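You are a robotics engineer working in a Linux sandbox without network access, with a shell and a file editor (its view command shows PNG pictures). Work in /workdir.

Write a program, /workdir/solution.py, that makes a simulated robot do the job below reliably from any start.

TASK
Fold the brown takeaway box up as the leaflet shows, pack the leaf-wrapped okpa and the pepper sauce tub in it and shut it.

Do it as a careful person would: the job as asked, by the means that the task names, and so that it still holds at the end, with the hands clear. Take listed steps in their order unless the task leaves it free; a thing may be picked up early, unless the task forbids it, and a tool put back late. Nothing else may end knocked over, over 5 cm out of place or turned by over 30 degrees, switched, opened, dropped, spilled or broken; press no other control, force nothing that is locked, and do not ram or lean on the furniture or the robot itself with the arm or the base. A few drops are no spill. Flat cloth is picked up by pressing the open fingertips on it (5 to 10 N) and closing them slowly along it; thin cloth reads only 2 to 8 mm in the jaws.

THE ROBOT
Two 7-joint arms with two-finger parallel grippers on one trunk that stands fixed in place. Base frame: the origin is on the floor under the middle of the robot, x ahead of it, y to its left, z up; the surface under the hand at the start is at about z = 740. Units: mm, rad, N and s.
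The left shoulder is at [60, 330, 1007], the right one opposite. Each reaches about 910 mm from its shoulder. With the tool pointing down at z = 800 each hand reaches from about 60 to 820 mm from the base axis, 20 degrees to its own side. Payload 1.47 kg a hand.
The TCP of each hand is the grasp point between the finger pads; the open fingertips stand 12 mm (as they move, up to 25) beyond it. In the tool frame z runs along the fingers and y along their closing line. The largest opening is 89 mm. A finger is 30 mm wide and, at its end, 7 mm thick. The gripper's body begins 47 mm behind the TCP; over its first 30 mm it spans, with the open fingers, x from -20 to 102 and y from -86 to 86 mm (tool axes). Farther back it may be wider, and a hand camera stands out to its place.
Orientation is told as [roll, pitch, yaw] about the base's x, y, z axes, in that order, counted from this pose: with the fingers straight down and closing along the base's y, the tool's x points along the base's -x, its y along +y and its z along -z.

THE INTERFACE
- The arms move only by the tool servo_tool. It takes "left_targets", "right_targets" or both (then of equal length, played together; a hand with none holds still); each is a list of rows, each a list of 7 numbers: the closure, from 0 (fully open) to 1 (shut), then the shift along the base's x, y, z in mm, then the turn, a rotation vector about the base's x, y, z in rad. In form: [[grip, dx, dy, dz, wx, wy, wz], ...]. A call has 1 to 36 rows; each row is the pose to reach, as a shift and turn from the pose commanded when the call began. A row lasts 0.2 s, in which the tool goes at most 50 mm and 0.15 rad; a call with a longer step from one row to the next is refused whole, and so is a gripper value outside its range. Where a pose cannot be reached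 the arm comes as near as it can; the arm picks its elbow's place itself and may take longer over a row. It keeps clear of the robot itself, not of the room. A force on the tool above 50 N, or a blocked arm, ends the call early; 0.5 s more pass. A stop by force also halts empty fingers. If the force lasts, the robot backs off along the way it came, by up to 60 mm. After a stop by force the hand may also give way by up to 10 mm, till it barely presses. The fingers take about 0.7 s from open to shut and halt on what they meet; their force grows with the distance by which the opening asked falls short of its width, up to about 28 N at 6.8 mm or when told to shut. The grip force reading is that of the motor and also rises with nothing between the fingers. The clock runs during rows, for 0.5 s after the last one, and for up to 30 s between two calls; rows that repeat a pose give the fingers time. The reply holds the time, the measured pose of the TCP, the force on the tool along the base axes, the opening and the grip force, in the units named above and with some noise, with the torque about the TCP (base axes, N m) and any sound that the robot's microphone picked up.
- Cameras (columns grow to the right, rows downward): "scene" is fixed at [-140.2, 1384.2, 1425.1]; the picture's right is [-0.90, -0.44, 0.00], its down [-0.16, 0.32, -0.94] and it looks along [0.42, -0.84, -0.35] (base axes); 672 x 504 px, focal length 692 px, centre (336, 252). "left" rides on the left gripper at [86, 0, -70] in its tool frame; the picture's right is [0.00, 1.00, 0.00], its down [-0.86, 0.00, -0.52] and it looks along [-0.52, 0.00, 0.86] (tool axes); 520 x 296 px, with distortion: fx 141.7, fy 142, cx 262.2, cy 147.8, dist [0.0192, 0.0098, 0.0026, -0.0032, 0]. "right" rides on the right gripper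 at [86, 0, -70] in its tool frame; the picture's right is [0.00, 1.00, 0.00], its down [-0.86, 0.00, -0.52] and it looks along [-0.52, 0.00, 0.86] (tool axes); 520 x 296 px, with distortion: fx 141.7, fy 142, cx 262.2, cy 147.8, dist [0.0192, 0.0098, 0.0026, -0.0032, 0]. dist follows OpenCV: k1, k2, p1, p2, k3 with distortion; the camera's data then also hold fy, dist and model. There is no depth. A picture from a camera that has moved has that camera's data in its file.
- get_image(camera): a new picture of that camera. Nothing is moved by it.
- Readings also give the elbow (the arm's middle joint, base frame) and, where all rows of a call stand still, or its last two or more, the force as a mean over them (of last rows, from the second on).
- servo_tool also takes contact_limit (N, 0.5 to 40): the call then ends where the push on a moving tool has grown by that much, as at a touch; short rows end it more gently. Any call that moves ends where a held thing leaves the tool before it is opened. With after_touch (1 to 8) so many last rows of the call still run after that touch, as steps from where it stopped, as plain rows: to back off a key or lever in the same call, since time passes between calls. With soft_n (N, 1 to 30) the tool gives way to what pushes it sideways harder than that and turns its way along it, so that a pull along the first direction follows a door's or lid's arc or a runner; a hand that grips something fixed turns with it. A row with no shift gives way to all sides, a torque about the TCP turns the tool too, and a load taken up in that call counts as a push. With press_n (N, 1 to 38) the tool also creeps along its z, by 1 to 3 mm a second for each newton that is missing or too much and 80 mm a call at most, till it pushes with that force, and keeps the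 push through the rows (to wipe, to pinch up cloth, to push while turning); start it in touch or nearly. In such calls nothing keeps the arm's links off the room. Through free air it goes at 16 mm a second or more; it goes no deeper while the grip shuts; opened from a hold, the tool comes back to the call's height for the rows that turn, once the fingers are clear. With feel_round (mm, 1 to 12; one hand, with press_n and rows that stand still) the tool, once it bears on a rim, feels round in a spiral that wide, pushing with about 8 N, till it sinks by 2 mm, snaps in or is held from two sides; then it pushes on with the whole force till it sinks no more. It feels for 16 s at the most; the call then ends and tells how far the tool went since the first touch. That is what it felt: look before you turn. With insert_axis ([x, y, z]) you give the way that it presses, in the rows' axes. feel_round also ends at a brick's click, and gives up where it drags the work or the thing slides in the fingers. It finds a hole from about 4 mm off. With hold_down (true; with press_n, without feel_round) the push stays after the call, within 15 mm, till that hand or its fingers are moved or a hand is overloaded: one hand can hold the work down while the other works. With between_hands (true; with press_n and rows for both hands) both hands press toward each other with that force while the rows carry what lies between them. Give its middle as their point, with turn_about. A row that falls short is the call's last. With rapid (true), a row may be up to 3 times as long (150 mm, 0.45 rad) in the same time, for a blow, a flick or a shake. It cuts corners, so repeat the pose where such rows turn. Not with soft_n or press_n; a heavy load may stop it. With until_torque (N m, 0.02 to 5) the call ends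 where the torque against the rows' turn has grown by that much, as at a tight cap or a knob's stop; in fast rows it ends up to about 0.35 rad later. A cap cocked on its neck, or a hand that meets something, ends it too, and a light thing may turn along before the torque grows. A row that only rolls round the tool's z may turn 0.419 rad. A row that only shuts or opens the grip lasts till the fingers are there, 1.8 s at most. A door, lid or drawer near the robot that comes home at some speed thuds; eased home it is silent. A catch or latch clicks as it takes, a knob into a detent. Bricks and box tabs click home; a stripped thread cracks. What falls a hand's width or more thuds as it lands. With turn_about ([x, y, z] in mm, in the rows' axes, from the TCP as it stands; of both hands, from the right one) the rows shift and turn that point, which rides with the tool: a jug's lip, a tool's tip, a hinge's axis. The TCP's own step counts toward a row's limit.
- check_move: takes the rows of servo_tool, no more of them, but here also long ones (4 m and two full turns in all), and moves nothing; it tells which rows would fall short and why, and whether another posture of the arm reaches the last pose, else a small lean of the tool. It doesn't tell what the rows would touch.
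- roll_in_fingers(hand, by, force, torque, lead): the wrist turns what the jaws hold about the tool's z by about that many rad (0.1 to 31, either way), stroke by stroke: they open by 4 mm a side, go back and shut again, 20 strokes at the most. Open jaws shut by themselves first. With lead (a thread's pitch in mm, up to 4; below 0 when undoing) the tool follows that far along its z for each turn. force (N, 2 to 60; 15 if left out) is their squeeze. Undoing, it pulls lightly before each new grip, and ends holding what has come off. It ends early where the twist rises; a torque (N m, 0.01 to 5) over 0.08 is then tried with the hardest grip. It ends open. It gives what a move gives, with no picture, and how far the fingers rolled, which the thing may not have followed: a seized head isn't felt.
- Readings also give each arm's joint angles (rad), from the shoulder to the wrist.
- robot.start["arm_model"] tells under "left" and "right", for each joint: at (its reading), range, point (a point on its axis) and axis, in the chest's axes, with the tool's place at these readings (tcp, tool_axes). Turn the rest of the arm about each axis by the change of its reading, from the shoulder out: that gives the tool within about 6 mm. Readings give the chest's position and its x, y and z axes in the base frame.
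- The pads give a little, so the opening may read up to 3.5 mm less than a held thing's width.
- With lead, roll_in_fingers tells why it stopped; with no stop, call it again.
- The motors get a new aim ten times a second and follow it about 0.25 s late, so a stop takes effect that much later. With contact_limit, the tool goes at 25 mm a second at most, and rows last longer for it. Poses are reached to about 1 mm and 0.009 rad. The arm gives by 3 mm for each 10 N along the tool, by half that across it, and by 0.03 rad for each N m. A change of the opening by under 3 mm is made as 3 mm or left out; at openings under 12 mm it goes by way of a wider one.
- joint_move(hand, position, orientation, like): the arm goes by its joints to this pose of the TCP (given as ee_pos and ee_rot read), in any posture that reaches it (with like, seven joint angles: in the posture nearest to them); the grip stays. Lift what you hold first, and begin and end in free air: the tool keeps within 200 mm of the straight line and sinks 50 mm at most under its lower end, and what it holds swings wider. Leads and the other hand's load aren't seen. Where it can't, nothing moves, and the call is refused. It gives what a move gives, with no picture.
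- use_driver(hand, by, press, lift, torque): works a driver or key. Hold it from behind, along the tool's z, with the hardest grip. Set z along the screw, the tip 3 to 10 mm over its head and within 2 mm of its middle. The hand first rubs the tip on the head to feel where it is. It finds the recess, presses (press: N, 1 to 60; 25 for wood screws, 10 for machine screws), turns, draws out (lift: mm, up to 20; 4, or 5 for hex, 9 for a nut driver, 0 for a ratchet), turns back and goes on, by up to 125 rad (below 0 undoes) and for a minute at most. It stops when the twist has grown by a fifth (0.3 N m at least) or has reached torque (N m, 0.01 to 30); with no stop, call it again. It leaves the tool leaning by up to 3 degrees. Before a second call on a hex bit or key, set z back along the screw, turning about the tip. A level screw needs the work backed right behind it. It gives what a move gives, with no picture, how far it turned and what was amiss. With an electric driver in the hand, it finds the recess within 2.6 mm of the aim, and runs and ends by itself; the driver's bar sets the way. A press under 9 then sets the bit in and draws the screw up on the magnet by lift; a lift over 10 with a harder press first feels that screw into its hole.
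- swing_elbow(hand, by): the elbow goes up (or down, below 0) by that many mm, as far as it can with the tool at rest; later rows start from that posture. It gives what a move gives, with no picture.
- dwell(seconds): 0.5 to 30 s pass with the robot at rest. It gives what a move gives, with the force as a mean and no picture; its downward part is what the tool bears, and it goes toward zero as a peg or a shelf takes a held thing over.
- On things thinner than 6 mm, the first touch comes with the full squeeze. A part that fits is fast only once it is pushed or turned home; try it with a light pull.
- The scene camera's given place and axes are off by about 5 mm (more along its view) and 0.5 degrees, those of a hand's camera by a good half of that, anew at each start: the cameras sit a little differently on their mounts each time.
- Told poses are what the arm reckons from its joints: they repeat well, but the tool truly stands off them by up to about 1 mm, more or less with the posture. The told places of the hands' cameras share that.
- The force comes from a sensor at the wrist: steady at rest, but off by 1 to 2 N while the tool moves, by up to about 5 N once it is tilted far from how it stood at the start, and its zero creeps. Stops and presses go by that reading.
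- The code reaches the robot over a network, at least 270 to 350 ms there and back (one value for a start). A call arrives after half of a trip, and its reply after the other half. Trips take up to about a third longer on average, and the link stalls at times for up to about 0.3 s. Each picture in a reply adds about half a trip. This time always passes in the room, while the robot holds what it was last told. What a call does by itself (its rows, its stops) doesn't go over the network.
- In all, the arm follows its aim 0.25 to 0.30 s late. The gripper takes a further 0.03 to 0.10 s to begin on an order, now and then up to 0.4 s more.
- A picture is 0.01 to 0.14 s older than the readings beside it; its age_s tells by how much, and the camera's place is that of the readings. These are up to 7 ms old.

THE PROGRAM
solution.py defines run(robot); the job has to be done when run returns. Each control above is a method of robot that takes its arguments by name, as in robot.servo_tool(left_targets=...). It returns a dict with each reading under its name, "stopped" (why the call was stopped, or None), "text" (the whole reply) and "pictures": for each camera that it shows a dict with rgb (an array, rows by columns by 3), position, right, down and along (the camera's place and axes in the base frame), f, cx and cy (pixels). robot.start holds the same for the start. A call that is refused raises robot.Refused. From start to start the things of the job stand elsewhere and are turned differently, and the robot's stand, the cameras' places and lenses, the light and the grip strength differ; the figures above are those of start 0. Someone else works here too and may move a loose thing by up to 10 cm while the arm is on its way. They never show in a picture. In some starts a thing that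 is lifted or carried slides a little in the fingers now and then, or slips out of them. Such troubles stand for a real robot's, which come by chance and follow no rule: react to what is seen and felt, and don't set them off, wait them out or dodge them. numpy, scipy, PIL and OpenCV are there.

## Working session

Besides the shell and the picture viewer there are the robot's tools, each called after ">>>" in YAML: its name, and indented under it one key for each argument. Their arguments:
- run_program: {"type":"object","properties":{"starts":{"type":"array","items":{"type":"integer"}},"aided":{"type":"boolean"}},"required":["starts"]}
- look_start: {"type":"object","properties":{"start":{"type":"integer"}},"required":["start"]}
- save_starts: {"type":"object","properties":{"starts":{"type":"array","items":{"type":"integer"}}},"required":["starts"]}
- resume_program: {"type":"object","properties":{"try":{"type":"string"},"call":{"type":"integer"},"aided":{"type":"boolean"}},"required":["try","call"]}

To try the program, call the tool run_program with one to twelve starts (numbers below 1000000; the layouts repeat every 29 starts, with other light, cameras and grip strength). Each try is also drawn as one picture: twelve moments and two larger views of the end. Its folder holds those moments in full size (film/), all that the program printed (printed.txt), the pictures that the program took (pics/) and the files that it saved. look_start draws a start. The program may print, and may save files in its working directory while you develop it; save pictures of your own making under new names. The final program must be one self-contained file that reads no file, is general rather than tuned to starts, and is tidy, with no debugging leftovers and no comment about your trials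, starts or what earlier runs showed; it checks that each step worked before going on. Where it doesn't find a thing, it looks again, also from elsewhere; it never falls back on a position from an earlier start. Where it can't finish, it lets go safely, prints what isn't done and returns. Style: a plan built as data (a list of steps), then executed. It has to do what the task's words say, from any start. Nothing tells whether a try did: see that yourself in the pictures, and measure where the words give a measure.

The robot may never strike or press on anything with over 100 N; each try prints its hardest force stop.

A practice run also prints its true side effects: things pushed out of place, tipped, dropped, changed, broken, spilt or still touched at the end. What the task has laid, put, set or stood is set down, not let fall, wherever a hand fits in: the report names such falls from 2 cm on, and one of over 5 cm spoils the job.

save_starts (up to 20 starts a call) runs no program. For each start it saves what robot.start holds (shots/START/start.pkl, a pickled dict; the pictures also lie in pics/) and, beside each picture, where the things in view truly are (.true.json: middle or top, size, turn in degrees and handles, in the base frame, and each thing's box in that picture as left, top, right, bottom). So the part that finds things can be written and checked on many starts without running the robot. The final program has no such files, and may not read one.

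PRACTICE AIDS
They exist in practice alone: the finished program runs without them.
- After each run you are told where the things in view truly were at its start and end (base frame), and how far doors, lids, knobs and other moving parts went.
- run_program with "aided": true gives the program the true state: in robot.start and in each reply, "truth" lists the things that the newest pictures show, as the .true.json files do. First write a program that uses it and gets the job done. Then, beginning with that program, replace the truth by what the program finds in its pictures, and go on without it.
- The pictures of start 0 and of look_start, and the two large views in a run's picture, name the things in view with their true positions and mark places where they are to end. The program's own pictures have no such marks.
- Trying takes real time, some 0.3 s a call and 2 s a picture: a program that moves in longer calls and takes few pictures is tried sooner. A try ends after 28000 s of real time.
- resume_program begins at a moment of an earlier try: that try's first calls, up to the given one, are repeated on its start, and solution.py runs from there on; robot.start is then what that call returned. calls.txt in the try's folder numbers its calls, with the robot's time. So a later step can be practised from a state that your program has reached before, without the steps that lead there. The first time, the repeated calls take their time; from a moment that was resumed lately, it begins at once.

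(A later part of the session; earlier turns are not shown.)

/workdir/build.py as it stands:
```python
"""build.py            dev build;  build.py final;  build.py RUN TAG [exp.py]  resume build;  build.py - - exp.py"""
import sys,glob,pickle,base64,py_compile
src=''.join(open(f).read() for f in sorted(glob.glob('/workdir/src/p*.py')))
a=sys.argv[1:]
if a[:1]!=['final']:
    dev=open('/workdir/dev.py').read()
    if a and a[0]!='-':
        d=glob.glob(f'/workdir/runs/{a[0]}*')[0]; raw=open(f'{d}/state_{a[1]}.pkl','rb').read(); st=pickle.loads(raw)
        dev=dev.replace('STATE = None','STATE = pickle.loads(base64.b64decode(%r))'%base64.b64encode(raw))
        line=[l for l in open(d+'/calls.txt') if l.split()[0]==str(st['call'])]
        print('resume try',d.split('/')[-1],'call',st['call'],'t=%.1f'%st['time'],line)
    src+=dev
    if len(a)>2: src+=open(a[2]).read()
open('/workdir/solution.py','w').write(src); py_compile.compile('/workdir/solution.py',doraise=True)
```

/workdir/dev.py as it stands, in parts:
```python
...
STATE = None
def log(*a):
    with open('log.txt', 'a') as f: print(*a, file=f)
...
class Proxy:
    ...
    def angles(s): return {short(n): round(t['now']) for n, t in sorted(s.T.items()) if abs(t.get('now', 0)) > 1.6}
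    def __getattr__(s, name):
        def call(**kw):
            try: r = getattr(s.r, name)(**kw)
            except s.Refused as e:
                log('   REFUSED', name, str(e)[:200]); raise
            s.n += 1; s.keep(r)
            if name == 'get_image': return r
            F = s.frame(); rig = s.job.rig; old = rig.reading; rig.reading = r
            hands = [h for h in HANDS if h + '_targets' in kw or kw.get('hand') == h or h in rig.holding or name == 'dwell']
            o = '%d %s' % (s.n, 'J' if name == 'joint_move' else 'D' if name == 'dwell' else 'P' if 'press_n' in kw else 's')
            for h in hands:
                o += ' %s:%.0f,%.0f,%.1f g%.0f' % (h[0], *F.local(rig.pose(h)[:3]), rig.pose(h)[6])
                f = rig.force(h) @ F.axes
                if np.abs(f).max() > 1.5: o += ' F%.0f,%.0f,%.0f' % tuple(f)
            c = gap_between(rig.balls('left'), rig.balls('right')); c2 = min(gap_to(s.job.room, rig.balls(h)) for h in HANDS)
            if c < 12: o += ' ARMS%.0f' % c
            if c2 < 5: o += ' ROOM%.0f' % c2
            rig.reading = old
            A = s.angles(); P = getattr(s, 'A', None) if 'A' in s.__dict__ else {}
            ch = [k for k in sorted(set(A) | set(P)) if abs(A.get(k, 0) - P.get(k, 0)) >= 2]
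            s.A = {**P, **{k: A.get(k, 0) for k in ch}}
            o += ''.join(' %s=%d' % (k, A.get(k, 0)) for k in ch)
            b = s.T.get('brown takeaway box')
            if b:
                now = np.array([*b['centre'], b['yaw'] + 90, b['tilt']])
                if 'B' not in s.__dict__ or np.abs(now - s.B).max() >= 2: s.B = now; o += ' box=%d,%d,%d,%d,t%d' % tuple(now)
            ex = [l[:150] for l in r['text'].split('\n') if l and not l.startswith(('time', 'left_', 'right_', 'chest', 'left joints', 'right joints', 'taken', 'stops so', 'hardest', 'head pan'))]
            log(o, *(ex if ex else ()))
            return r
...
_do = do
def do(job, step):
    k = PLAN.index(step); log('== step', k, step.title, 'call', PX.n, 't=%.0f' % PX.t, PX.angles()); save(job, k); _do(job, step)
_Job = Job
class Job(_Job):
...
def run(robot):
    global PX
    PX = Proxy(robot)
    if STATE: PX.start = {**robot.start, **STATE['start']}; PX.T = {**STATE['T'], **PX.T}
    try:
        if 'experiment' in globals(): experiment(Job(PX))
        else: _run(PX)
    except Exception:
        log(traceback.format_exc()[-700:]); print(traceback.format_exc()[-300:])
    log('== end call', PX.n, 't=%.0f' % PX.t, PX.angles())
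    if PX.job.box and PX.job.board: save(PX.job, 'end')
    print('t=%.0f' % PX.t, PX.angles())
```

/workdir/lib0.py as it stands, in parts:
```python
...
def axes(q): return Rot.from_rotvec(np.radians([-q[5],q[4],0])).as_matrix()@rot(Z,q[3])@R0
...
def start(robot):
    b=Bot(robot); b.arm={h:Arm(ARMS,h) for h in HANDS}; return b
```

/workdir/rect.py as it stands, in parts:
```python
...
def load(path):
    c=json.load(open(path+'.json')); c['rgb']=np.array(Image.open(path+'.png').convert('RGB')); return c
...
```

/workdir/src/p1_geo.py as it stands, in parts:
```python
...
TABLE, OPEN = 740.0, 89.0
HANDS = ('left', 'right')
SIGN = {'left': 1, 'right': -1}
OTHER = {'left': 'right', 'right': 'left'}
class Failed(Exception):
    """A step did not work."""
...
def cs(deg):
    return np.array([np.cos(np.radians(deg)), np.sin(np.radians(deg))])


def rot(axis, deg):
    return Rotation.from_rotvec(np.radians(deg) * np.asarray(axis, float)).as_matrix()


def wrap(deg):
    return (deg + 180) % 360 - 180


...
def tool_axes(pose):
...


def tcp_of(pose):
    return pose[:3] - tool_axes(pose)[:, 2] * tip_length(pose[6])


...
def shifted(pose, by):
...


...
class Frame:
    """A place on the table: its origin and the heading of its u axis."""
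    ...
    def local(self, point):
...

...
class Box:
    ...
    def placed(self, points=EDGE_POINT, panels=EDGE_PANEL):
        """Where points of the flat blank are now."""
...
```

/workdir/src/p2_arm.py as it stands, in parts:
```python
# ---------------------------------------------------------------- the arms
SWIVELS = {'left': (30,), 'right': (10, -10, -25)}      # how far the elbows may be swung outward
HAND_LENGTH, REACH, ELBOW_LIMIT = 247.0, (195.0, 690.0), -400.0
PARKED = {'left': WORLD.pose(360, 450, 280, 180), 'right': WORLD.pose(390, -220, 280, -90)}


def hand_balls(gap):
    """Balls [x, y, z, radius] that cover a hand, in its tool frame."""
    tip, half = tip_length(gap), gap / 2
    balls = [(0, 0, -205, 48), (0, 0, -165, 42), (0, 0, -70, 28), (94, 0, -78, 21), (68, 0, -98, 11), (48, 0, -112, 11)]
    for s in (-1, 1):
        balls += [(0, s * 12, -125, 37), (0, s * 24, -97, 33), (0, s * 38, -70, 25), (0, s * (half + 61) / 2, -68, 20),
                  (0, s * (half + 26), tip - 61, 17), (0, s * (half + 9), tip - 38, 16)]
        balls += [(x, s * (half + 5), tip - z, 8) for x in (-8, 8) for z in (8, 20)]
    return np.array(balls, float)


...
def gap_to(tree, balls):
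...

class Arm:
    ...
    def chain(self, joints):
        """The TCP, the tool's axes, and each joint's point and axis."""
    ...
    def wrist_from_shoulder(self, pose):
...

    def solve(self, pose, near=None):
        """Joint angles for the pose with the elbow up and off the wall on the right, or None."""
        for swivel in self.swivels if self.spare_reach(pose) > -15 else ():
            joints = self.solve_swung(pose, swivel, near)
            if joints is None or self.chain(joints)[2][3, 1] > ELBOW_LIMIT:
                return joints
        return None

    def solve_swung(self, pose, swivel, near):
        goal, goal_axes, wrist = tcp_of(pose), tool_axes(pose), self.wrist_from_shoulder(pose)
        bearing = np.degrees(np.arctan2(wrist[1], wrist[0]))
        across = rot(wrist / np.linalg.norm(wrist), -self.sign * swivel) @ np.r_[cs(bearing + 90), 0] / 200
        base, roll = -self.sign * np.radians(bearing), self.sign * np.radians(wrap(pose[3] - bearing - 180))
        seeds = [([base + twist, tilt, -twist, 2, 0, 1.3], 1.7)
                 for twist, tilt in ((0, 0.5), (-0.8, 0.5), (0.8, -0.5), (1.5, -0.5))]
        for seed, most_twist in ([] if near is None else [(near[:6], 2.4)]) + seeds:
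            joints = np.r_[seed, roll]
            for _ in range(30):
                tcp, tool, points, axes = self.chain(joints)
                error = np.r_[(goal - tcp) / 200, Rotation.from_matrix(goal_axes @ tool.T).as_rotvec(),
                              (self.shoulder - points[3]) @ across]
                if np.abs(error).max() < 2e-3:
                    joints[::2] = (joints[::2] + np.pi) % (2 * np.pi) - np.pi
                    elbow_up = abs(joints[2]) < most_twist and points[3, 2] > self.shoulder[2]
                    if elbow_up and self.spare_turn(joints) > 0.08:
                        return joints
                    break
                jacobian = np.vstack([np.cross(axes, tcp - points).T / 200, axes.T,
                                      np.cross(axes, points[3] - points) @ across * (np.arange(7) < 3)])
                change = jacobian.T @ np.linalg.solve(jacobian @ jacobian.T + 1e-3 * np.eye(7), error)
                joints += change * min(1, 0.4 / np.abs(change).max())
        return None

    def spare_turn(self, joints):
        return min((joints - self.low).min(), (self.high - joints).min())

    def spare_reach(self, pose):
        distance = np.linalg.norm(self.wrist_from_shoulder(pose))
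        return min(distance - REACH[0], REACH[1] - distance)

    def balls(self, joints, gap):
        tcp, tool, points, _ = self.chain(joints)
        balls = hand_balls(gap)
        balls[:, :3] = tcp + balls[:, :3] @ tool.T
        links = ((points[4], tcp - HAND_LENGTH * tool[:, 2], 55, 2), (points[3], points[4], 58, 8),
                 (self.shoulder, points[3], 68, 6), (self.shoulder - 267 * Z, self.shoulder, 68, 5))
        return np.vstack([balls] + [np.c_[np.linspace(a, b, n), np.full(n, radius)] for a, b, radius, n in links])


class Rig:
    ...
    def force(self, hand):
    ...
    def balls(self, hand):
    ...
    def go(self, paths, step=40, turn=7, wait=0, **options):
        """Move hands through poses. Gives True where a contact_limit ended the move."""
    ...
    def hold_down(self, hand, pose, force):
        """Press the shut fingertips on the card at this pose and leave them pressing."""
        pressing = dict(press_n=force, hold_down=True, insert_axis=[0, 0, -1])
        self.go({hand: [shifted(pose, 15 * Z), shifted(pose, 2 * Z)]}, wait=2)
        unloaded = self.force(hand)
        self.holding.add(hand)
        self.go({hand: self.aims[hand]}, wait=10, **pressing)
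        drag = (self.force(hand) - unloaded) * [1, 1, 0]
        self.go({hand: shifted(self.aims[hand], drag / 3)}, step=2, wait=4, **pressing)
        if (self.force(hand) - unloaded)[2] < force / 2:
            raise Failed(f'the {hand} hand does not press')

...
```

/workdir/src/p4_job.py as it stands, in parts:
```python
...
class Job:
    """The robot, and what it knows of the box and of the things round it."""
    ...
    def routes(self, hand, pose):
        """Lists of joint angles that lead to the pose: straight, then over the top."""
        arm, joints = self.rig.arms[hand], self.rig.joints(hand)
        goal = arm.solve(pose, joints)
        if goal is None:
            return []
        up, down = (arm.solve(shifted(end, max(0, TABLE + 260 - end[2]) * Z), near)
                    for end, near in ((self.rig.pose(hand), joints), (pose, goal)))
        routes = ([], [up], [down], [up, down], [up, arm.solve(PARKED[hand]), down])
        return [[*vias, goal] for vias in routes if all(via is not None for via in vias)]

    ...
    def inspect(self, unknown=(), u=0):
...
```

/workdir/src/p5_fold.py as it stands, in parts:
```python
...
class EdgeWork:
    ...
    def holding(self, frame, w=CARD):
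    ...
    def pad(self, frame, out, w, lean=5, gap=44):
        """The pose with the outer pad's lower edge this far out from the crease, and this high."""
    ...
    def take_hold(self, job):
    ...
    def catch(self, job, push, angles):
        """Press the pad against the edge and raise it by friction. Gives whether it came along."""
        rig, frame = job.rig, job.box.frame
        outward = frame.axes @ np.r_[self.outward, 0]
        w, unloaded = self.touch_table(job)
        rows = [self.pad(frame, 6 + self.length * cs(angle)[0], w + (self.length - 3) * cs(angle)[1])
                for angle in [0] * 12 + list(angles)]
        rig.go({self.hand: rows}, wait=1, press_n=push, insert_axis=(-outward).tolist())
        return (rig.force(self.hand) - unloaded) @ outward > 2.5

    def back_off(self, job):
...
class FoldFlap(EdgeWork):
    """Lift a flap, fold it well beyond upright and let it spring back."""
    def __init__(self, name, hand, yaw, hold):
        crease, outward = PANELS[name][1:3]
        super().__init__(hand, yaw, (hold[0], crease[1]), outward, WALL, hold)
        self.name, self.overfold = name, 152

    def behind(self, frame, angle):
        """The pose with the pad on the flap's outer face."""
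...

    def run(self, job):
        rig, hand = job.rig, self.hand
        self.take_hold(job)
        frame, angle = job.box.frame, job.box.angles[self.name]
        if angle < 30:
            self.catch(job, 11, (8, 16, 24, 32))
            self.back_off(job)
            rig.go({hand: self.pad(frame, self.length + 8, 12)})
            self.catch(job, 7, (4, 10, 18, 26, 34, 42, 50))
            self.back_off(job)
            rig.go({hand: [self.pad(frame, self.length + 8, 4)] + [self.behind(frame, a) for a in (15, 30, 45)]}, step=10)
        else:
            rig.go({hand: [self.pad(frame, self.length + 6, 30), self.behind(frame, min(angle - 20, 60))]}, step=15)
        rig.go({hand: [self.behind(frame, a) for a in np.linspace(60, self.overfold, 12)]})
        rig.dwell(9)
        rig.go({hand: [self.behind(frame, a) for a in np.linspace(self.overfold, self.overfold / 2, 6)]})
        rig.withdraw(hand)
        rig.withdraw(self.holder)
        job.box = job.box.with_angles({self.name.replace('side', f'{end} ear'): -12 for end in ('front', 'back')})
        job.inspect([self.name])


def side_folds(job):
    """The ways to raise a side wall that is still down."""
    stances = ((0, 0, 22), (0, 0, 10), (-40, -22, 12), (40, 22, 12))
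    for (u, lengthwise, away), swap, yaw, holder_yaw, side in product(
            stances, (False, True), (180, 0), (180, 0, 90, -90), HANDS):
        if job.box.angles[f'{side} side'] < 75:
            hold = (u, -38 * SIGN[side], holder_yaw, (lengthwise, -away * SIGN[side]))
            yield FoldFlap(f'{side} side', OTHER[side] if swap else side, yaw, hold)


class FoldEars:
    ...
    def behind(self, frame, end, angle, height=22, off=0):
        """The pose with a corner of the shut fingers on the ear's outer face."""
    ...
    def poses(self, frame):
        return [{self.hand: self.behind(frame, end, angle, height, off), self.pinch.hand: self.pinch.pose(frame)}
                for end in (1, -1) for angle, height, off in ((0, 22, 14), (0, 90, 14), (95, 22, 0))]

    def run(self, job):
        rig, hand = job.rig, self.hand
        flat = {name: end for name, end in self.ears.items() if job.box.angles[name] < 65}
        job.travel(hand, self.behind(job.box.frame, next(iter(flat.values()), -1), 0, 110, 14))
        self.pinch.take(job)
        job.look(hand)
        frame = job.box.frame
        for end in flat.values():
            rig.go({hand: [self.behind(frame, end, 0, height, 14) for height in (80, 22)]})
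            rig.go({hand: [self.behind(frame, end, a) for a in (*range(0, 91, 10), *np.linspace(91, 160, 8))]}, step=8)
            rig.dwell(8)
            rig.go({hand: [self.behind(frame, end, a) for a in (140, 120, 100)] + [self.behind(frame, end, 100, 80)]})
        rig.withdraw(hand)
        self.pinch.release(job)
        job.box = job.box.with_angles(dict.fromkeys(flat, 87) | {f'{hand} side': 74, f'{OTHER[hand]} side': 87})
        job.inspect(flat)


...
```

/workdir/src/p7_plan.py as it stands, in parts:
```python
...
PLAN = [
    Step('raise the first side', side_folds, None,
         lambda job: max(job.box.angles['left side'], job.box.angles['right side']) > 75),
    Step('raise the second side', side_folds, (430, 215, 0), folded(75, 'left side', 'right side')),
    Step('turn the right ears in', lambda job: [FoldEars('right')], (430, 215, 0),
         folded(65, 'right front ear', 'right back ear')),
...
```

```bash
cd /workdir; python3 - <<'EOF'
s=open('src/p2_arm.py').read()
s=s.replace('''def hand_balls(gap):
    """Balls [x, y, z, radius] that cover a hand, in its tool frame."""''','''def hand_balls(tcp, axes, gap):
    """Balls [x, y, z, radius] that cover a hand."""''')
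s=s.replace("    return np.array(balls, float)\n","    balls = np.array(balls, float)\n    return np.c_[tcp + balls[:, :3] @ axes.T, balls[:, 3]]\n")
s=s.replace('''        balls = hand_balls(gap)
        balls[:, :3] = tcp + balls[:, :3] @ tool.T
''','')
s=s.replace("return np.vstack([balls] + [np.c_[np.linspace(a, b, n), np.full(n, radius)] for a, b, radius, n in links])","return np.vstack([hand_balls(tcp, tool, gap),\n                          *(np.c_[np.linspace(a, b, n), np.full(n, radius)] for a, b, radius, n in links)])")
s=s.replace("self.go({hand: [shifted(pose, 15 * Z), shifted(pose, 2 * Z)]}, wait=2)\n        unloaded = self.force(hand)\n        self.holding.add(hand)\n","unloaded = self.force(hand)\n        self.holding.add(hand)\n        self.go({hand: [shifted(pose, 15 * Z), shifted(pose, 2 * Z)]}, wait=2)\n")
s=s.replace("""        if (self.force(hand) - unloaded)[2] < force / 2:
            raise Failed(f'the {hand} hand does not press')""","""        if (self.force(hand) - unloaded)[2] < force / 2 or self.pose(hand)[2] > pose[2] + 4:
            raise Failed(f'the {hand} hand does not hold the card down')""")
open('src/p2_arm.py','w').write(s)
s=open('src/p5_fold.py').read()
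s=s.replace('''    stances = ((0, 0, 22), (0, 0, 10), (-40, -22, 12), (40, 22, 12))
    for (u, lengthwise, away), swap, yaw, holder_yaw, side in product(
            stances, (False, True), (180, 0), (180, 0, 90, -90), HANDS):
        if job.box.angles[f'{side} side'] < 75:
            hold = (u, -38 * SIGN[side], holder_yaw, (lengthwise, -away * SIGN[side]))
            yield FoldFlap(f'{side} side', OTHER[side] if swap else side, yaw, hold)
''','''    points = job.box.placed()
    raised = cKDTree(np.vstack([points[points[:, 2] > TABLE + 8], [0, 0, 0]]))
    stances = ((0, 0, 22), (0, 0, 10), (-40, -22, 8), (40, 22, 8))
    for (u, lengthwise, away), swap, yaw, holder_yaw, side in product(
            stances, (False, True), (180, 0), (180, 0, 90, -90), HANDS):
        hold = (u, -38 * SIGN[side], holder_yaw, (lengthwise, -away * SIGN[side]))
        way = FoldFlap(f'{side} side', OTHER[side] if swap else side, yaw, hold)
        pose = way.holding(job.box.frame)
        if job.box.angles[way.name] < 75 and gap_to(raised, hand_balls(tcp_of(pose), tool_axes(pose), 0)) > 3:
            yield way
''')
s=s.replace('''            self.catch(job, 11, (8, 16, 24, 32))
            self.back_off(job)
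            rig.go({hand: self.pad(frame, self.length + 8, 12)})
            self.catch(job, 7, (4, 10, 18, 26, 34, 42, 50))
            self.back_off(job)
''','''            self.raise_edge(job)
''')
s=s.replace('''    def run(self, job):
        rig, hand = job.rig, self.hand
        self.take_hold(job)
        frame, angle =''','''    def raise_edge(self, job):
        """Each catch leaves the edge a little higher, till the pad can take it half way up."""
        for push, top in ((11, 28), (8, 50), (12, 28), (8, 50)):
            caught = self.catch(job, push, np.linspace(0, top, 7)[1:])
            self.back_off(job)
            if caught and top > 45:
                return
        raise Failed(f'the edge of the {self.name} does not come up')

    def run(self, job):
        rig, hand = job.rig, self.hand
        self.take_hold(job)
        frame, angle =''')
s=s.replace("return (rig.force(self.hand) - unloaded) @ outward > 2.5","return np.linalg.norm(rig.force(self.hand) - unloaded) > 2")
s=s.replace("self.name, self.overfold = name, 152","self.name, self.overfold = name, 151")
s=s.replace("rig.go({hand: [self.behind(frame, end, 0, height, 14) for height in (80, 22)]})","rig.go({hand: [self.behind(frame, end, 0, height, 19) for height in (80, 22)]})")
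s=s.replace("((0, 22, 14), (0, 90, 14), (95, 22, 0))","((0, 22, 19), (0, 90, 19), (95, 22, 0))").replace("0, 110, 14))","0, 110, 19))")
s=s.replace("end in ('front', 'back')})\n        job.inspect([self.name])","end in ('front', 'back')})\n        job.inspect([self.name])").replace("f'{end} ear'): -12","f'{end} ear'): -15")
open('src/p5_fold.py','w').write(s)
s=open('dev.py').read()
s=s.replace("log(traceback.format_exc()[-700:]); print(traceback.format_exc()[-300:])","log(*[l.strip()[-60:] for l in traceback.format_exc().split('\\n') if 'File' in l or 'Error' in l][-5:])")
s=s.replace("""def do(job, step):
    k = PLAN.index(step);""","""def do(job, step):
    if STATE and step.done(job): return
    k = PLAN.index(step);""")
s=s.replace("if h + '_targets' in kw or kw.get('hand') == h or h in rig.holding or name == 'dwell']","if h + '_targets' in kw or kw.get('hand') == h or name == 'dwell']")
open('dev.py','w').write(s)
EOF
(python3 mock.py $(seq 0 14) > v/m1.txt 2>&1 &  python3 mock.py $(seq 15 28) > v/m2.txt 2>&1; wait); cat v/m1.txt v/m2.txt | grep -E "FAIL|NOIK|WRAP|Error| r[0-9-]|^(1|7|20) " | cut -c1-250; python3 build.py 047 1
```

```text
1 605,177,121 r>l y180 h90/10 | 430,215,0 r>r y180 h-90/22 <ll> | 430,215,0 | 450,215,0 <ll> | 485,205,10 <ll> | worst [15. 99.] J 35 3s
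7 480,283,80 l>l y0 h90/23 | 430,255,10 r>r y180 h-90/22 <ll> | 390,235,10 <ll> | 470,255,10 <ll> | 485,205,20 <ll> | worst [15. 54.] J 35 6s
20 411,222,31 r>r y180 h180/22 | 430,215,0 l>l y180 h90/22 <lr> | 410,215,0 <ll> | 450,215,0 <ll> | 485,205,10 <ll> | worst [15. 21.] J 36 2s
resume try 047_start20 call 51 t=104.3 ['51 104.7 s get_image\n']
```

>>> resume_program:
  try: "047_start20"
  call: 51
  aided: true

```text
start 20: the program ran to its end; ended at 218 s after 50 calls; force stops 0; side effects: order box right front ear is still touched; order box left side is still touched; picture: runs/048_start20/film.png
truly, at the start (base frame, mm): brown takeaway box middle [411.0, 222.0, 741.0], turned -59.0 degrees; leaf-wrapped okpa middle [367.0, -87.0, 765.0], turned -25.0 degrees; brown takeaway box inside top [412.0, 223.0, 743.0], turned -59.0 degrees; pepper sauce tub middle [326.0, -164.0, 764.0], turned -28.0 degrees; serving board middle [347.0, -124.0, 744.0], turned -28.0 degrees; brown takeaway box right front ear middle [383.0, 69.0, 741.0], turned to -0.0 degrees (shut 90.0, open 0.0); box leaflet middle [703.0, -167.0, 873.0], turned -86.0 degrees; brown takeaway box right side middle [471.0, 122.0, 741.0], turned to 0.0 degrees (shut 90.0, open 0.0); brown takeaway box front wall middle [323.0, 170.0, 741.0], turned to -0.0 degrees (shut 90.0, open 0.0); brown takeaway box back wall middle [498.0, 275.0, 741.0], turned to -0.0 degrees (shut 90.0, open 0.0); brown takeaway box left side middle [350.0, 322.0, 741.0], turned to 0.0 degrees (shut 90.0, open 0.0); brown takeaway box wall top middle [299.0, 155.0, 741.0], turned to -0.0 degrees (shut 90.0, open 0.0); brown takeaway box left front ear middle [263.0, 269.0, 741.0], turned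 to -0.0 degrees (shut 90.0, open 0.0); brown takeaway box left back ear middle [437.0, 374.0, 741.0], turned to 0.0 degrees (shut 90.0, open 0.0); brown takeaway box inner wall middle [275.0, 140.0, 741.0], turned to -0.0 degrees (shut 90.0, open 0.0); brown takeaway box right back ear middle [557.0, 175.0, 741.0], turned to 0.0 degrees (shut 90.0, open 0.0)
truly, at the end (base frame, mm): brown takeaway box middle [431.0, 215.0, 742.0], turned -90.0 degrees; leaf-wrapped okpa middle [367.0, -87.0, 765.0], turned -25.0 degrees; brown takeaway box inside top [433.0, 215.0, 743.0], turned -90.0 degrees; pepper sauce tub middle [326.0, -164.0, 764.0], turned -28.0 degrees; brown takeaway box left side middle [431.0, 308.0, 767.0], turned to 86.9 degrees (shut 90.0, open 0.0); brown takeaway box right front ear middle [358.0, 150.0, 770.0], turned to 90.5 degrees (shut 90.0, open 0.0); brown takeaway box front wall middle [329.0, 215.0, 742.0], turned to 0.1 degrees (shut 90.0, open 0.0); brown takeaway box wall top middle [301.0, 215.0, 742.0], turned to -0.0 degrees (shut 90.0, open 0.0); brown takeaway box right side middle [431.0, 121.0, 767.0], turned to 83.8 degrees (shut 90.0, open 0.0); brown takeaway box left back ear middle [531.0, 316.0, 766.0], turned to -17.9 degrees (shut 90.0, open 0.0); brown takeaway box left front ear middle [330.0, 317.0, 766.0], turned to -17.9 degrees (shut 90.0, open 0.0); brown takeaway box inner wall middle [273.0, 215.0, 742.0], turned to -0.0 degrees (shut 90.0, open 0.0); brown takeaway box back wall middle [533.0, 215.0, 742.0], turned to 0.0 degrees (shut 90.0, open 0.0); brown takeaway box right back ear middle [532.0, 117.0, 766.0], turned to -8.8 degrees (shut 90.0, open 0.0); brown takeaway box left lid wing middle [632.0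, 321.0, 742.0], turned to 0.1 degrees (shut 90.0, open 0.0); brown takeaway box lid middle [629.0, 215.0, 742.0], turned to -0.0 degrees (shut 90.0, open 0.0)
truly, parts that move: brown takeaway box right front ear turns from 90 (shut) to 0 (open) degrees: -0 at the start, -21.5 to 90.6 on the way, 90.5 at the end; brown takeaway box right side turns from 90 (shut) to 0 (open) degrees: 0 at the start, 0 to 143.8 on the way, 83.8 at the end; brown takeaway box front wall turns from 90 (shut) to 0 (open) degrees: -0 at the start, -0 to 0.1 on the way, 0.1 at the end; brown takeaway box back wall turns from 90 (shut) to 0 (open) degrees: -0 at the start, -0 to 0.4 on the way, 0 at the end; brown takeaway box left side turns from 90 (shut) to 0 (open) degrees: 0 at the start, 0 to 149.1 on the way, 86.9 at the end; brown takeaway box wall top turns from 90 (shut) to 0 (open) degrees: -0 at the start, -0 to -0 on the way, -0 at the end; brown takeaway box left front ear turns from 90 (shut) to 0 (open) degrees: -0 at the start, -38.1 to -0 on the way, -17.9 at the end; brown takeaway box left back ear turns from 90 (shut) to 0 (open) degrees: 0 at the start, -38 to 0.1 on the way, -17.9 at the end
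t=218 {'LBE': -18, 'LFE': -18, 'LS': 87, 'RBE': -9, 'RFE': 91, 'RS': 84}
```

```bash
cd /workdir; ./L | cut -c1-180
```

```text
/workdir/runs/048_start20/
== step 1 raise the second side call 51 t=105 {'LBE': -18, 'LFE': -18, 'LS': 88}
   chose [430. 215.   0.] FoldFlap{'hand': 'right', 'yaw': 180, 'hold': (0, 38, -90, (0, 22)), 'name': 'right side'} room 15 0.0s
   chose via [422. 216.  16.] Pinch{'hand': 'left', 'side': 'left', 'yaw': 180} room 15 0.0s
52 J l:-2,98,138.1 g88 LBE=-18 LFE=-18 LS=88 box=413,219,741,31,t0
53 s l:-1,96,128.1 g44
   fit l err -0.2,-2.0,0.4 share [1.] doubt 0.4 
55 s l:-0,89,17.9 g44
56 s l:0,92,18.4 g3 F-2,3,9 box=414,217,741,31,t0
57 s l:1,92,19.1 g3 box=429,215,742,0,t0
58 s l:1,92,19.5 g24
59 s l:1,94,130.8 g24
   fit l err 1.7,-1.7,-0.2 share [0.98] doubt 0.4 
61 J r:2,-128,101.1 g0
62 s r:1,-127,101.9 g44
63 J l:2,36,115.3 g24
64 s l:1,36,114.9 g0
   fit rl err 0.7,-1.2,-0.3 share [0.88 0.94] doubt 0.3 
67 s l:-0,37,10.4 g0
68 P l:0,37,8.2 g0 F-10,2,31
69 P l:0,37,8.3 g0 F-4,0,28
   fit r err 0.9,0.0,-0.5 share [0.98] doubt 0.4 
71 s r:-1,-126,6.8 g44
72 s r:-2,-126,2.9 g44
73 s r:-2,-125,2.4 g44
74 P r:-2,-115,19.4 g46 F-1,-11,-0 RS=20
75 s r:-2,-131,23.7 g44 RS=4
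76 s r:-1,-126,7.5 g44
77 s r:-2,-126,2.6 g44
78 s r:-1,-125,2.3 g44
79 s r:-1,-125,2.2 g44 F-1,-0,3
80 P r:-0,-105,34.5 g44 F0,-5,-1 RS=45
81 s r:-1,-126,36.9 g44 RS=19
82 s r:-1,-103,30.2 g45 F-2,-8,2 RS=46
83 s r:-0,-40,37.3 g45 F-4,-8,9 RBE=-13 RFE=-13 RS=142
84 D l:-1,37,8.1 g0 F-3,2,30 r:-1,-40,36.5 g44 F-2,-6,6 RBE=-22 RFE=-22 RS=144 box=431,216,741,0,t0
85 s r:-1,-82,43.0 g44 RBE=-9 RFE=-9 RS=85
86 s r:-2,-88,130.4 g44
87 s l:-4,53,120.0 g0
88 J r:-41,-436,280.3 g44
89 s r:-39,-436,279.8 g0
90 J l:-14,-1,157.9 g0
91 s l:-16,-1,170.2 g89
   fit l err 0.8,-1.6,-0.1 share [1.] doubt 0.9  RS 86/85
== step 2 turn the right ears in call 92 t=198 {'LBE': -18, 'LFE': -18, 'LS': 87, 'RBE': -9, 'RFE': -9, 'RS': 85}
   chose [431. 214.  -0.] FoldEars{'hand': 'right'} room 15 0.0s
93 J r:-128,-140,105.6 g0
94 J l:1,97,138.2 g89
95 s l:1,96,128.1 g44
   fit l err 1.4,-1.0,-0.2 share [0.99] doubt 0.4 
97 s l:2,91,18.3 g44
98 s l:2,92,18.3 g3 F-2,1,4
   fit r err 0.4,-0.6,-0.6 share [1.] doubt 0.9 
100 s r:-129,-126,19.0 g0
101 s r:-89,-53,30.2 g0 RFE=91 right hand out of reach, approached as far as the arm can: row 15 (row 15: joint 1 at its end (1 is at the shoulder); short by 5.0 mm and 0.0 rad)
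   FAILED a pose is out of reach
File "solution.py", line 1181, in run File "solution.py", line 1259, in do File "solution.py", line 1174, in do File "solution.py", line 1063, in run File "solution.py", line 364, 
== end call 101 t=218 {'LBE': -18, 'LFE': -18, 'LS': 87, 'RBE': -9, 'RFE': 91, 'RS': 84}
```

```bash
cd /workdir; python3 - <<'EOF'
s=open('src/p2_arm.py').read()
a=s.index("    def solve(self"); b=s.index("    def spare_turn")
s=s[:a]+'''    def solve(self, pose, near=None):
        """Joint angles for the pose with the elbow up and off the wall on the right, or None.

        The shoulder has two ways to point the upper arm. Unless the other is like near, the one is taken
        that stays within its range as the arm stretches.
        """
        for swivel in self.swivels if self.spare_reach(pose) > -15 else ():
            joints = self.solve_swung(pose, swivel)
            if joints is None:
                break
            if self.chain(joints)[2][3, 1] < ELBOW_LIMIT:
                continue
            ways = [(way + np.pi) % (2 * np.pi) - np.pi
                    for way in (joints, joints * [1, -1, 1, 1, 1, 1, 1] + [np.pi, 0, np.pi, 0, 0, 0, 0])]
            ways.sort(key=lambda way: (np.abs(way[[0, 2]]).max() > 2.5, -way[1] * (1 if near is None else near[1])))
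            return ways[0] if self.spare_turn(ways[0]) > 0.08 else None
        return None

    def solve_swung(self, pose, swivel):
        goal, goal_axes, wrist = tcp_of(pose), tool_axes(pose), self.wrist_from_shoulder(pose)
        bearing = np.degrees(np.arctan2(wrist[1], wrist[0]))
        across = rot(wrist / np.linalg.norm(wrist), -self.sign * swivel) @ np.r_[cs(bearing + 90), 0] / 200
        base, roll = -self.sign * np.radians(bearing), self.sign * np.radians(wrap(pose[3] - bearing - 180))
        for twist, tilt in ((0, 0.5), (-0.8, 0.5), (0.8, -0.5), (1.5, -0.5)):
            joints = np.array([base + twist, tilt, -twist, 2, 0, 1.3, roll])
            for _ in range(30):
                tcp, tool, points, axes = self.chain(joints)
                error = np.r_[(goal - tcp) / 200, Rotation.from_matrix(goal_axes @ tool.T).as_rotvec(),
                              (self.shoulder - points[3]) @ across]
                if np.abs(error).max() < 2e-3:
                    if np.cos(joints[4]) > -0.3 and 0 < joints[3] < np.pi and points[3, 2] > self.shoulder[2]:
                        return joints
                    break
                jacobian = np.vstack([np.cross(axes, tcp - points).T / 200, axes.T,
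                                      np.cross(axes, points[3] - points) @ across * (np.arange(7) < 3)])
                change = jacobian.T @ np.linalg.solve(jacobian @ jacobian.T + 1e-3 * np.eye(7), error)
                joints += change * min(1, 0.4 / np.abs(change).max())
        return None

'''+s[b:]
s=s.replace("'right': (10, -10, -25)}","'right': (20, 10, -10, -25)}")
s=s.replace("WORLD.pose(360, 450, 280, 180)","WORLD.pose(480, 470, 280, 180)").replace("WORLD.pose(390, -220, 280, -90)","WORLD.pose(450, -170, 290, -90)")
open('src/p2_arm.py','w').write(s)
s=open('src/p4_job.py').read()
s=s.replace("goal = arm.solve(pose, joints)","goal = arm.solve(pose)")
open('src/p4_job.py','w').write(s)
s=open('dev.py').read()
s=s.replace("            log(o, *(ex if ex else ()))","            if ex or name == 'joint_move': o += ' j%s' % np.round(r[hands[0] + '_joint angles'], 1)\n            log(o, *(ex if ex else ()))")
open('dev.py','w').write(s)
EOF
(python3 mock.py $(seq 0 14) > v/m1.txt 2>&1 &  python3 mock.py $(seq 15 28) > v/m2.txt 2>&1; wait); cat v/m1.txt v/m2.txt | grep -E "FAIL|NOIK|WRAP|Error| r[0-9-]|^(1|7|20) " | cut -c1-250; python3 build.py 048 2
```

```text
1 605,177,121 r>l y180 h90/10 | 430,215,0 r>r y180 h-90/22 <ll> | 430,215,0 | 450,215,0 <ll> | 485,205,10 <ll> | worst [15. 99.] J 36 2s
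7 480,283,80 l>r y180 h-90/23 | 430,255,10 l>l y180 h90/22 <lr> | 390,235,10 <ll> | 470,255,10 <ll> | 485,205,20 <ll> | worst [15. 54.] J 36 5s
20 411,222,31 r>r y180 h180/22 | 430,215,0 l>l y180 h90/22 <lr> | 410,215,0 <ll> | 450,215,0 <ll> | 485,205,10 <ll> | worst [15. 21.] J 37 2s
resume try 048_start20 call 92 t=198.2 ['92 198.6 s get_image\n']
```

>>> resume_program:
  try: "048_start20"
  call: 92
  aided: true

```text
start 20: the program ran to its end; ended at 356 s after 54 calls; force stops 0; side effects: none; picture: runs/049_start20/film.png
truly, at the start (base frame, mm): brown takeaway box middle [411.0, 222.0, 741.0], turned -59.0 degrees; leaf-wrapped okpa middle [367.0, -87.0, 765.0], turned -25.0 degrees; brown takeaway box inside top [412.0, 223.0, 743.0], turned -59.0 degrees; pepper sauce tub middle [326.0, -164.0, 764.0], turned -28.0 degrees; serving board middle [347.0, -124.0, 744.0], turned -28.0 degrees; brown takeaway box right front ear middle [383.0, 69.0, 741.0], turned to -0.0 degrees (shut 90.0, open 0.0); box leaflet middle [703.0, -167.0, 873.0], turned -86.0 degrees; brown takeaway box right side middle [471.0, 122.0, 741.0], turned to 0.0 degrees (shut 90.0, open 0.0); brown takeaway box front wall middle [323.0, 170.0, 741.0], turned to -0.0 degrees (shut 90.0, open 0.0); brown takeaway box back wall middle [498.0, 275.0, 741.0], turned to -0.0 degrees (shut 90.0, open 0.0); brown takeaway box left side middle [350.0, 322.0, 741.0], turned to 0.0 degrees (shut 90.0, open 0.0); brown takeaway box wall top middle [299.0, 155.0, 741.0], turned to -0.0 degrees (shut 90.0, open 0.0); brown takeaway box left front ear middle [263.0, 269.0, 741.0], turned to -0.0 degrees (shut 90.0, open 0.0); brown takeaway box left back ear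 middle [437.0, 374.0, 741.0], turned to 0.0 degrees (shut 90.0, open 0.0); brown takeaway box inner wall middle [275.0, 140.0, 741.0], turned to -0.0 degrees (shut 90.0, open 0.0); brown takeaway box right back ear middle [557.0, 175.0, 741.0], turned to 0.0 degrees (shut 90.0, open 0.0)
truly, at the end (base frame, mm): brown takeaway box middle [450.0, 216.0, 741.0], turned -90.0 degrees; leaf-wrapped okpa middle [367.0, -87.0, 765.0], turned -25.0 degrees; brown takeaway box inside top [451.0, 216.0, 743.0], turned -90.0 degrees; pepper sauce tub middle [326.0, -164.0, 764.0], turned -28.0 degrees; brown takeaway box left back ear middle [524.0, 287.0, 773.0], turned to 87.8 degrees (shut 90.0, open 0.0); brown takeaway box left side middle [450.0, 314.0, 766.0], turned to 74.9 degrees (shut 90.0, open 0.0); brown takeaway box back wall middle [552.0, 216.0, 741.0], turned to 0.0 degrees (shut 90.0, open 0.0); brown takeaway box right back ear middle [524.0, 151.0, 768.0], turned to 87.9 degrees (shut 90.0, open 0.0); brown takeaway box left front ear middle [376.0, 286.0, 773.0], turned to 88.0 degrees (shut 90.0, open 0.0); brown takeaway box left lid wing middle [651.0, 322.0, 742.0], turned to 0.1 degrees (shut 90.0, open 0.0); brown takeaway box lid middle [648.0, 216.0, 741.0], turned to -0.0 degrees (shut 90.0, open 0.0); brown takeaway box right side middle [450.0, 123.0, 767.0], turned to 85.9 degrees (shut 90.0, open 0.0); brown takeaway box right front ear middle [375.0, 152.0, 769.0], turned to 86.3 degrees (shut 90.0, open 0.0); brown takeaway box front wall middle [348.0, 216.0, 742.0], turned to 0.0 degrees (shut 90.0, open 0.0); brown takeaway box right lid wing middle [651.0, 110.0, 742.0], turned to 0.2 degrees (shut 90.0, open 0.0); brown takeaway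 box lid flap middle [740.0, 215.0, 741.0], turned to 0.0 degrees (shut 90.0, open 0.0)
truly, parts that move: brown takeaway box right front ear turns from 90 (shut) to 0 (open) degrees: -0 at the start, -21.5 to 149.8 on the way, 86.3 at the end; brown takeaway box right side turns from 90 (shut) to 0 (open) degrees: 0 at the start, 0 to 143.8 on the way, 85.9 at the end; brown takeaway box front wall turns from 90 (shut) to 0 (open) degrees: -0 at the start, -0 to 0.1 on the way, 0 at the end; brown takeaway box back wall turns from 90 (shut) to 0 (open) degrees: -0 at the start, -0 to 0.4 on the way, 0 at the end; brown takeaway box left side turns from 90 (shut) to 0 (open) degrees: 0 at the start, 0 to 88.2 on the way, 74.9 at the end; brown takeaway box wall top turns from 90 (shut) to 0 (open) degrees: -0 at the start, -0 to -0 on the way, -0 at the end; brown takeaway box left front ear turns from 90 (shut) to 0 (open) degrees: -0 at the start, -17.9 to 148.7 on the way, 88 at the end; brown takeaway box left back ear turns from 90 (shut) to 0 (open) degrees: 0 at the start, -17.9 to 150.3 on the way, 87.8 at the end
t=356 {'LBE': 88, 'LFE': 88, 'LS': 75, 'RBE': 88, 'RFE': 86, 'RS': 86}
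```

```bash
cd /workdir; ./L | cut -c1-180
```

```text
/workdir/runs/049_start20/
== step 2 turn the right ears in call 92 t=199 {'LBE': -18, 'LFE': -18, 'LS': 87, 'RBE': -9, 'RFE': -9, 'RS': 85}
   chose [431. 214.  -0.] FoldEars{'hand': 'right'} room 15 0.0s
93 J r:-128,-140,105.7 g0 LBE=-18 LFE=-18 LS=87 RBE=-9 RFE=-9 RS=85 box=430,216,741,0,t0 j[-0.3  0.3  1.4  2.3 -0.3  0.7  1.3]
94 J l:1,97,271.5 g89 j[-2.   0.6  2.3  2.2 -0.4  1.4  0.4]
95 J l:1,97,139.2 g89 j[-1.9  0.5  2.   2.5 -0.5  1.   0.4]
96 s l:1,97,127.1 g44
   fit l err 1.3,-1.3,-0.1 share [0.98] doubt 0.4 
98 s l:1,91,17.2 g44
99 s l:1,91,17.5 g3 F-1,0,3
   fit r err 0.2,-1.2,-0.7 share [1.] doubt 0.9 
101 s r:-130,-127,19.0 g0
102 s r:-53,-69,27.6 g0 RFE=150 RS=74
103 D l:1,92,17.4 g3 F-2,0,5 r:-53,-69,27.6 g0 RFE=148 RS=71
104 s r:-83,-53,87.6 g0 RFE=87
105 s r:127,-130,19.6 g0
106 s r:51,-69,27.9 g0 RBE=152 RS=74 box=430,214,741,0,t0
107 D l:2,92,17.3 g3 F-0,-0,5 r:51,-70,27.9 g0 RBE=150 RS=71
108 s r:82,-54,88.0 g0 RBE=88
109 s r:82,-60,132.9 g0
110 s l:2,92,16.9 g24
111 s l:1,95,129.2 g24
112 J r:20,-385,289.6 g0 j[ 1.1 -0.2 -0.6  2.  -0.1  1.3 -1.1]
113 J l:-15,-1,157.6 g24 j[-1.7  0.6  2.1  2.4 -0.6  1.1  0.8]
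114 s l:-15,-1,169.4 g89
   fit l err 0.7,-1.9,-0.1 share [0.99] doubt 0.6  RFE 86/86 RBE 88/88
== step 3 turn the left ears in call 115 t=268 {'LBE': -18, 'LFE': -18, 'LS': 87, 'RBE': 88, 'RFE': 86, 'RS': 71}
   chose [450. 215.   0.] FoldEars{'hand': 'left'} room 15 0.1s
   chose via [440. 214.  -0.] Pinch{'hand': 'left', 'side': 'left', 'yaw': 180} room 15 0.0s
116 J l:1,96,138.6 g89 j[-1.9  0.6  2.   2.5 -0.6  1.   0.5]
117 s l:1,96,127.6 g44
   fit l err 1.1,-2.0,-0.1 share [0.98] doubt 0.4 
119 s l:1,92,17.5 g44
120 s l:1,92,18.0 g3 F-1,1,3
121 s l:1,92,18.7 g3 box=449,216,742,0,t0
122 s l:1,92,19.0 g24
123 s l:1,95,130.1 g24
   fit l err 1.6,-0.9,-0.1 share [0.98] doubt 0.4 
125 J l:1,94,259.3 g24 j[-2.   0.6  2.2  2.2 -0.4  1.3  0.4]
126 J l:-127,138,105.6 g24 j[ 0.5 -0.7 -0.7  2.8 -0.4  1.   0.2]
127 s l:-126,139,105.7 g0
128 J r:1,-99,126.7 g0 j[ 0.3  0.5  0.6  1.7 -0.3  1.   1. ]
129 s r:1,-99,127.5 g44
   fit r err 0.2,-0.1,-0.2 share [0.98] doubt 0.4 
131 s r:-0,-95,16.5 g44
132 s r:0,-92,17.8 g3 RS=87
   fit l err 0.5,-1.6,0.3 share [0.99] doubt 0.6 
134 s l:-128,125,18.4 g0
135 s l:-51,66,26.9 g0 LFE=149 LS=77
136 D l:-51,66,27.1 g0 r:-1,-92,17.7 g3 F0,-0,3
137 s l:-83,49,87.3 g0 LFE=88
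138 s l:133,129,24.3 g0 F-0,3,11 LS=73
139 s l:53,66,27.2 g0 LBE=150 LS=77
140 D l:53,66,27.2 g0 r:0,-92,17.7 g3 F-2,-1,5 LBE=148 LS=75
141 s l:83,50,87.6 g0 LBE=88
142 s l:83,57,131.8 g0
143 s r:-1,-92,17.3 g24
144 s r:-1,-95,129.7 g24
145 J r:-0,-386,288.9 g24 j[ 1.  -0.2 -0.6  2.  -0.1  1.3 -1.1]
146 s r:-0,-386,290.3 g0
   FAILED there is no free way for the left arm
File "solution.py", line 1180, in do File "solution.py", line 1075, in run File "solution.py", line 825, in inspect File "solution.py", line 820, in views_from File "solution.py", 
== end call 146 t=356 {'LBE': 88, 'LFE': 88, 'LS': 75, 'RBE': 88, 'RFE': 86, 'RS': 86}
```

```bash
cd /workdir; cat > t2.py <<'EOF'
import pickle,time,glob
exec(''.join(open(f).read() for f in sorted(glob.glob('src/p*.py'))))
class R: start=pickle.load(open('shots/20/start.pkl','rb'))
job=Job(R); F=Frame(450,216,0); arm=job.rig.arms['left']
for w in (132,260,360):
  a=arm.solve(F.pose(83,57,w,180,(0,8)),np.array([0,-1])); b=arm.solve(F.pose(-15,0,max(w,170),180)); print(a.round(1),b.round(1))
  print([F.local(arm.chain(j)[0]).round().astype(int).tolist() for j in np.linspace(a,b,7)])
EOF
python3 t2.py; grep -n "def is_free" -A14 src/p4_job.py | tail -5
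```

```text
[ 1.9 -0.5 -1.7  2.1 -0.4  1.   0.4] [-1.6  0.5  2.   2.3 -0.5  1.1  0.7]
[[83, 60, 156], [81, 75, 250], [65, 73, 240], [38, 71, 161], [-4, 52, 93], [-26, 13, 100], [-15, 0, 194]]
[ 1.7 -0.5 -1.4  1.9 -0.3  1.3  0.4] [-1.7  0.5  2.2  2.2 -0.4  1.4  0.7]
[[83, 60, 284], [62, 53, 342], [49, 35, 303], [32, 27, 218], [4, 13, 162], [-11, -7, 185], [-15, 0, 284]]
[ 1.8 -0.4 -1.4  1.6 -0.3  1.6  0.4] [-1.7  0.5  2.3  1.9 -0.4  1.6  0.7]
[[83, 60, 384], [47, 34, 440], [37, -3, 403], [36, -19, 322], [24, -24, 269], [9, -22, 292], [-15, 0, 384]]
45-        return (np.min(gaps, axis=0) > 0.6 * np.min([gaps[0], gaps[-1], [40] * 4], axis=0) - 1).all()
46-
47-    def routes(self, hand, pose):
48-        """Lists of joint angles that lead to the pose: straight, then over the top."""
49-        arm, joints = self.rig.arms[hand], self.rig.joints(hand)
```

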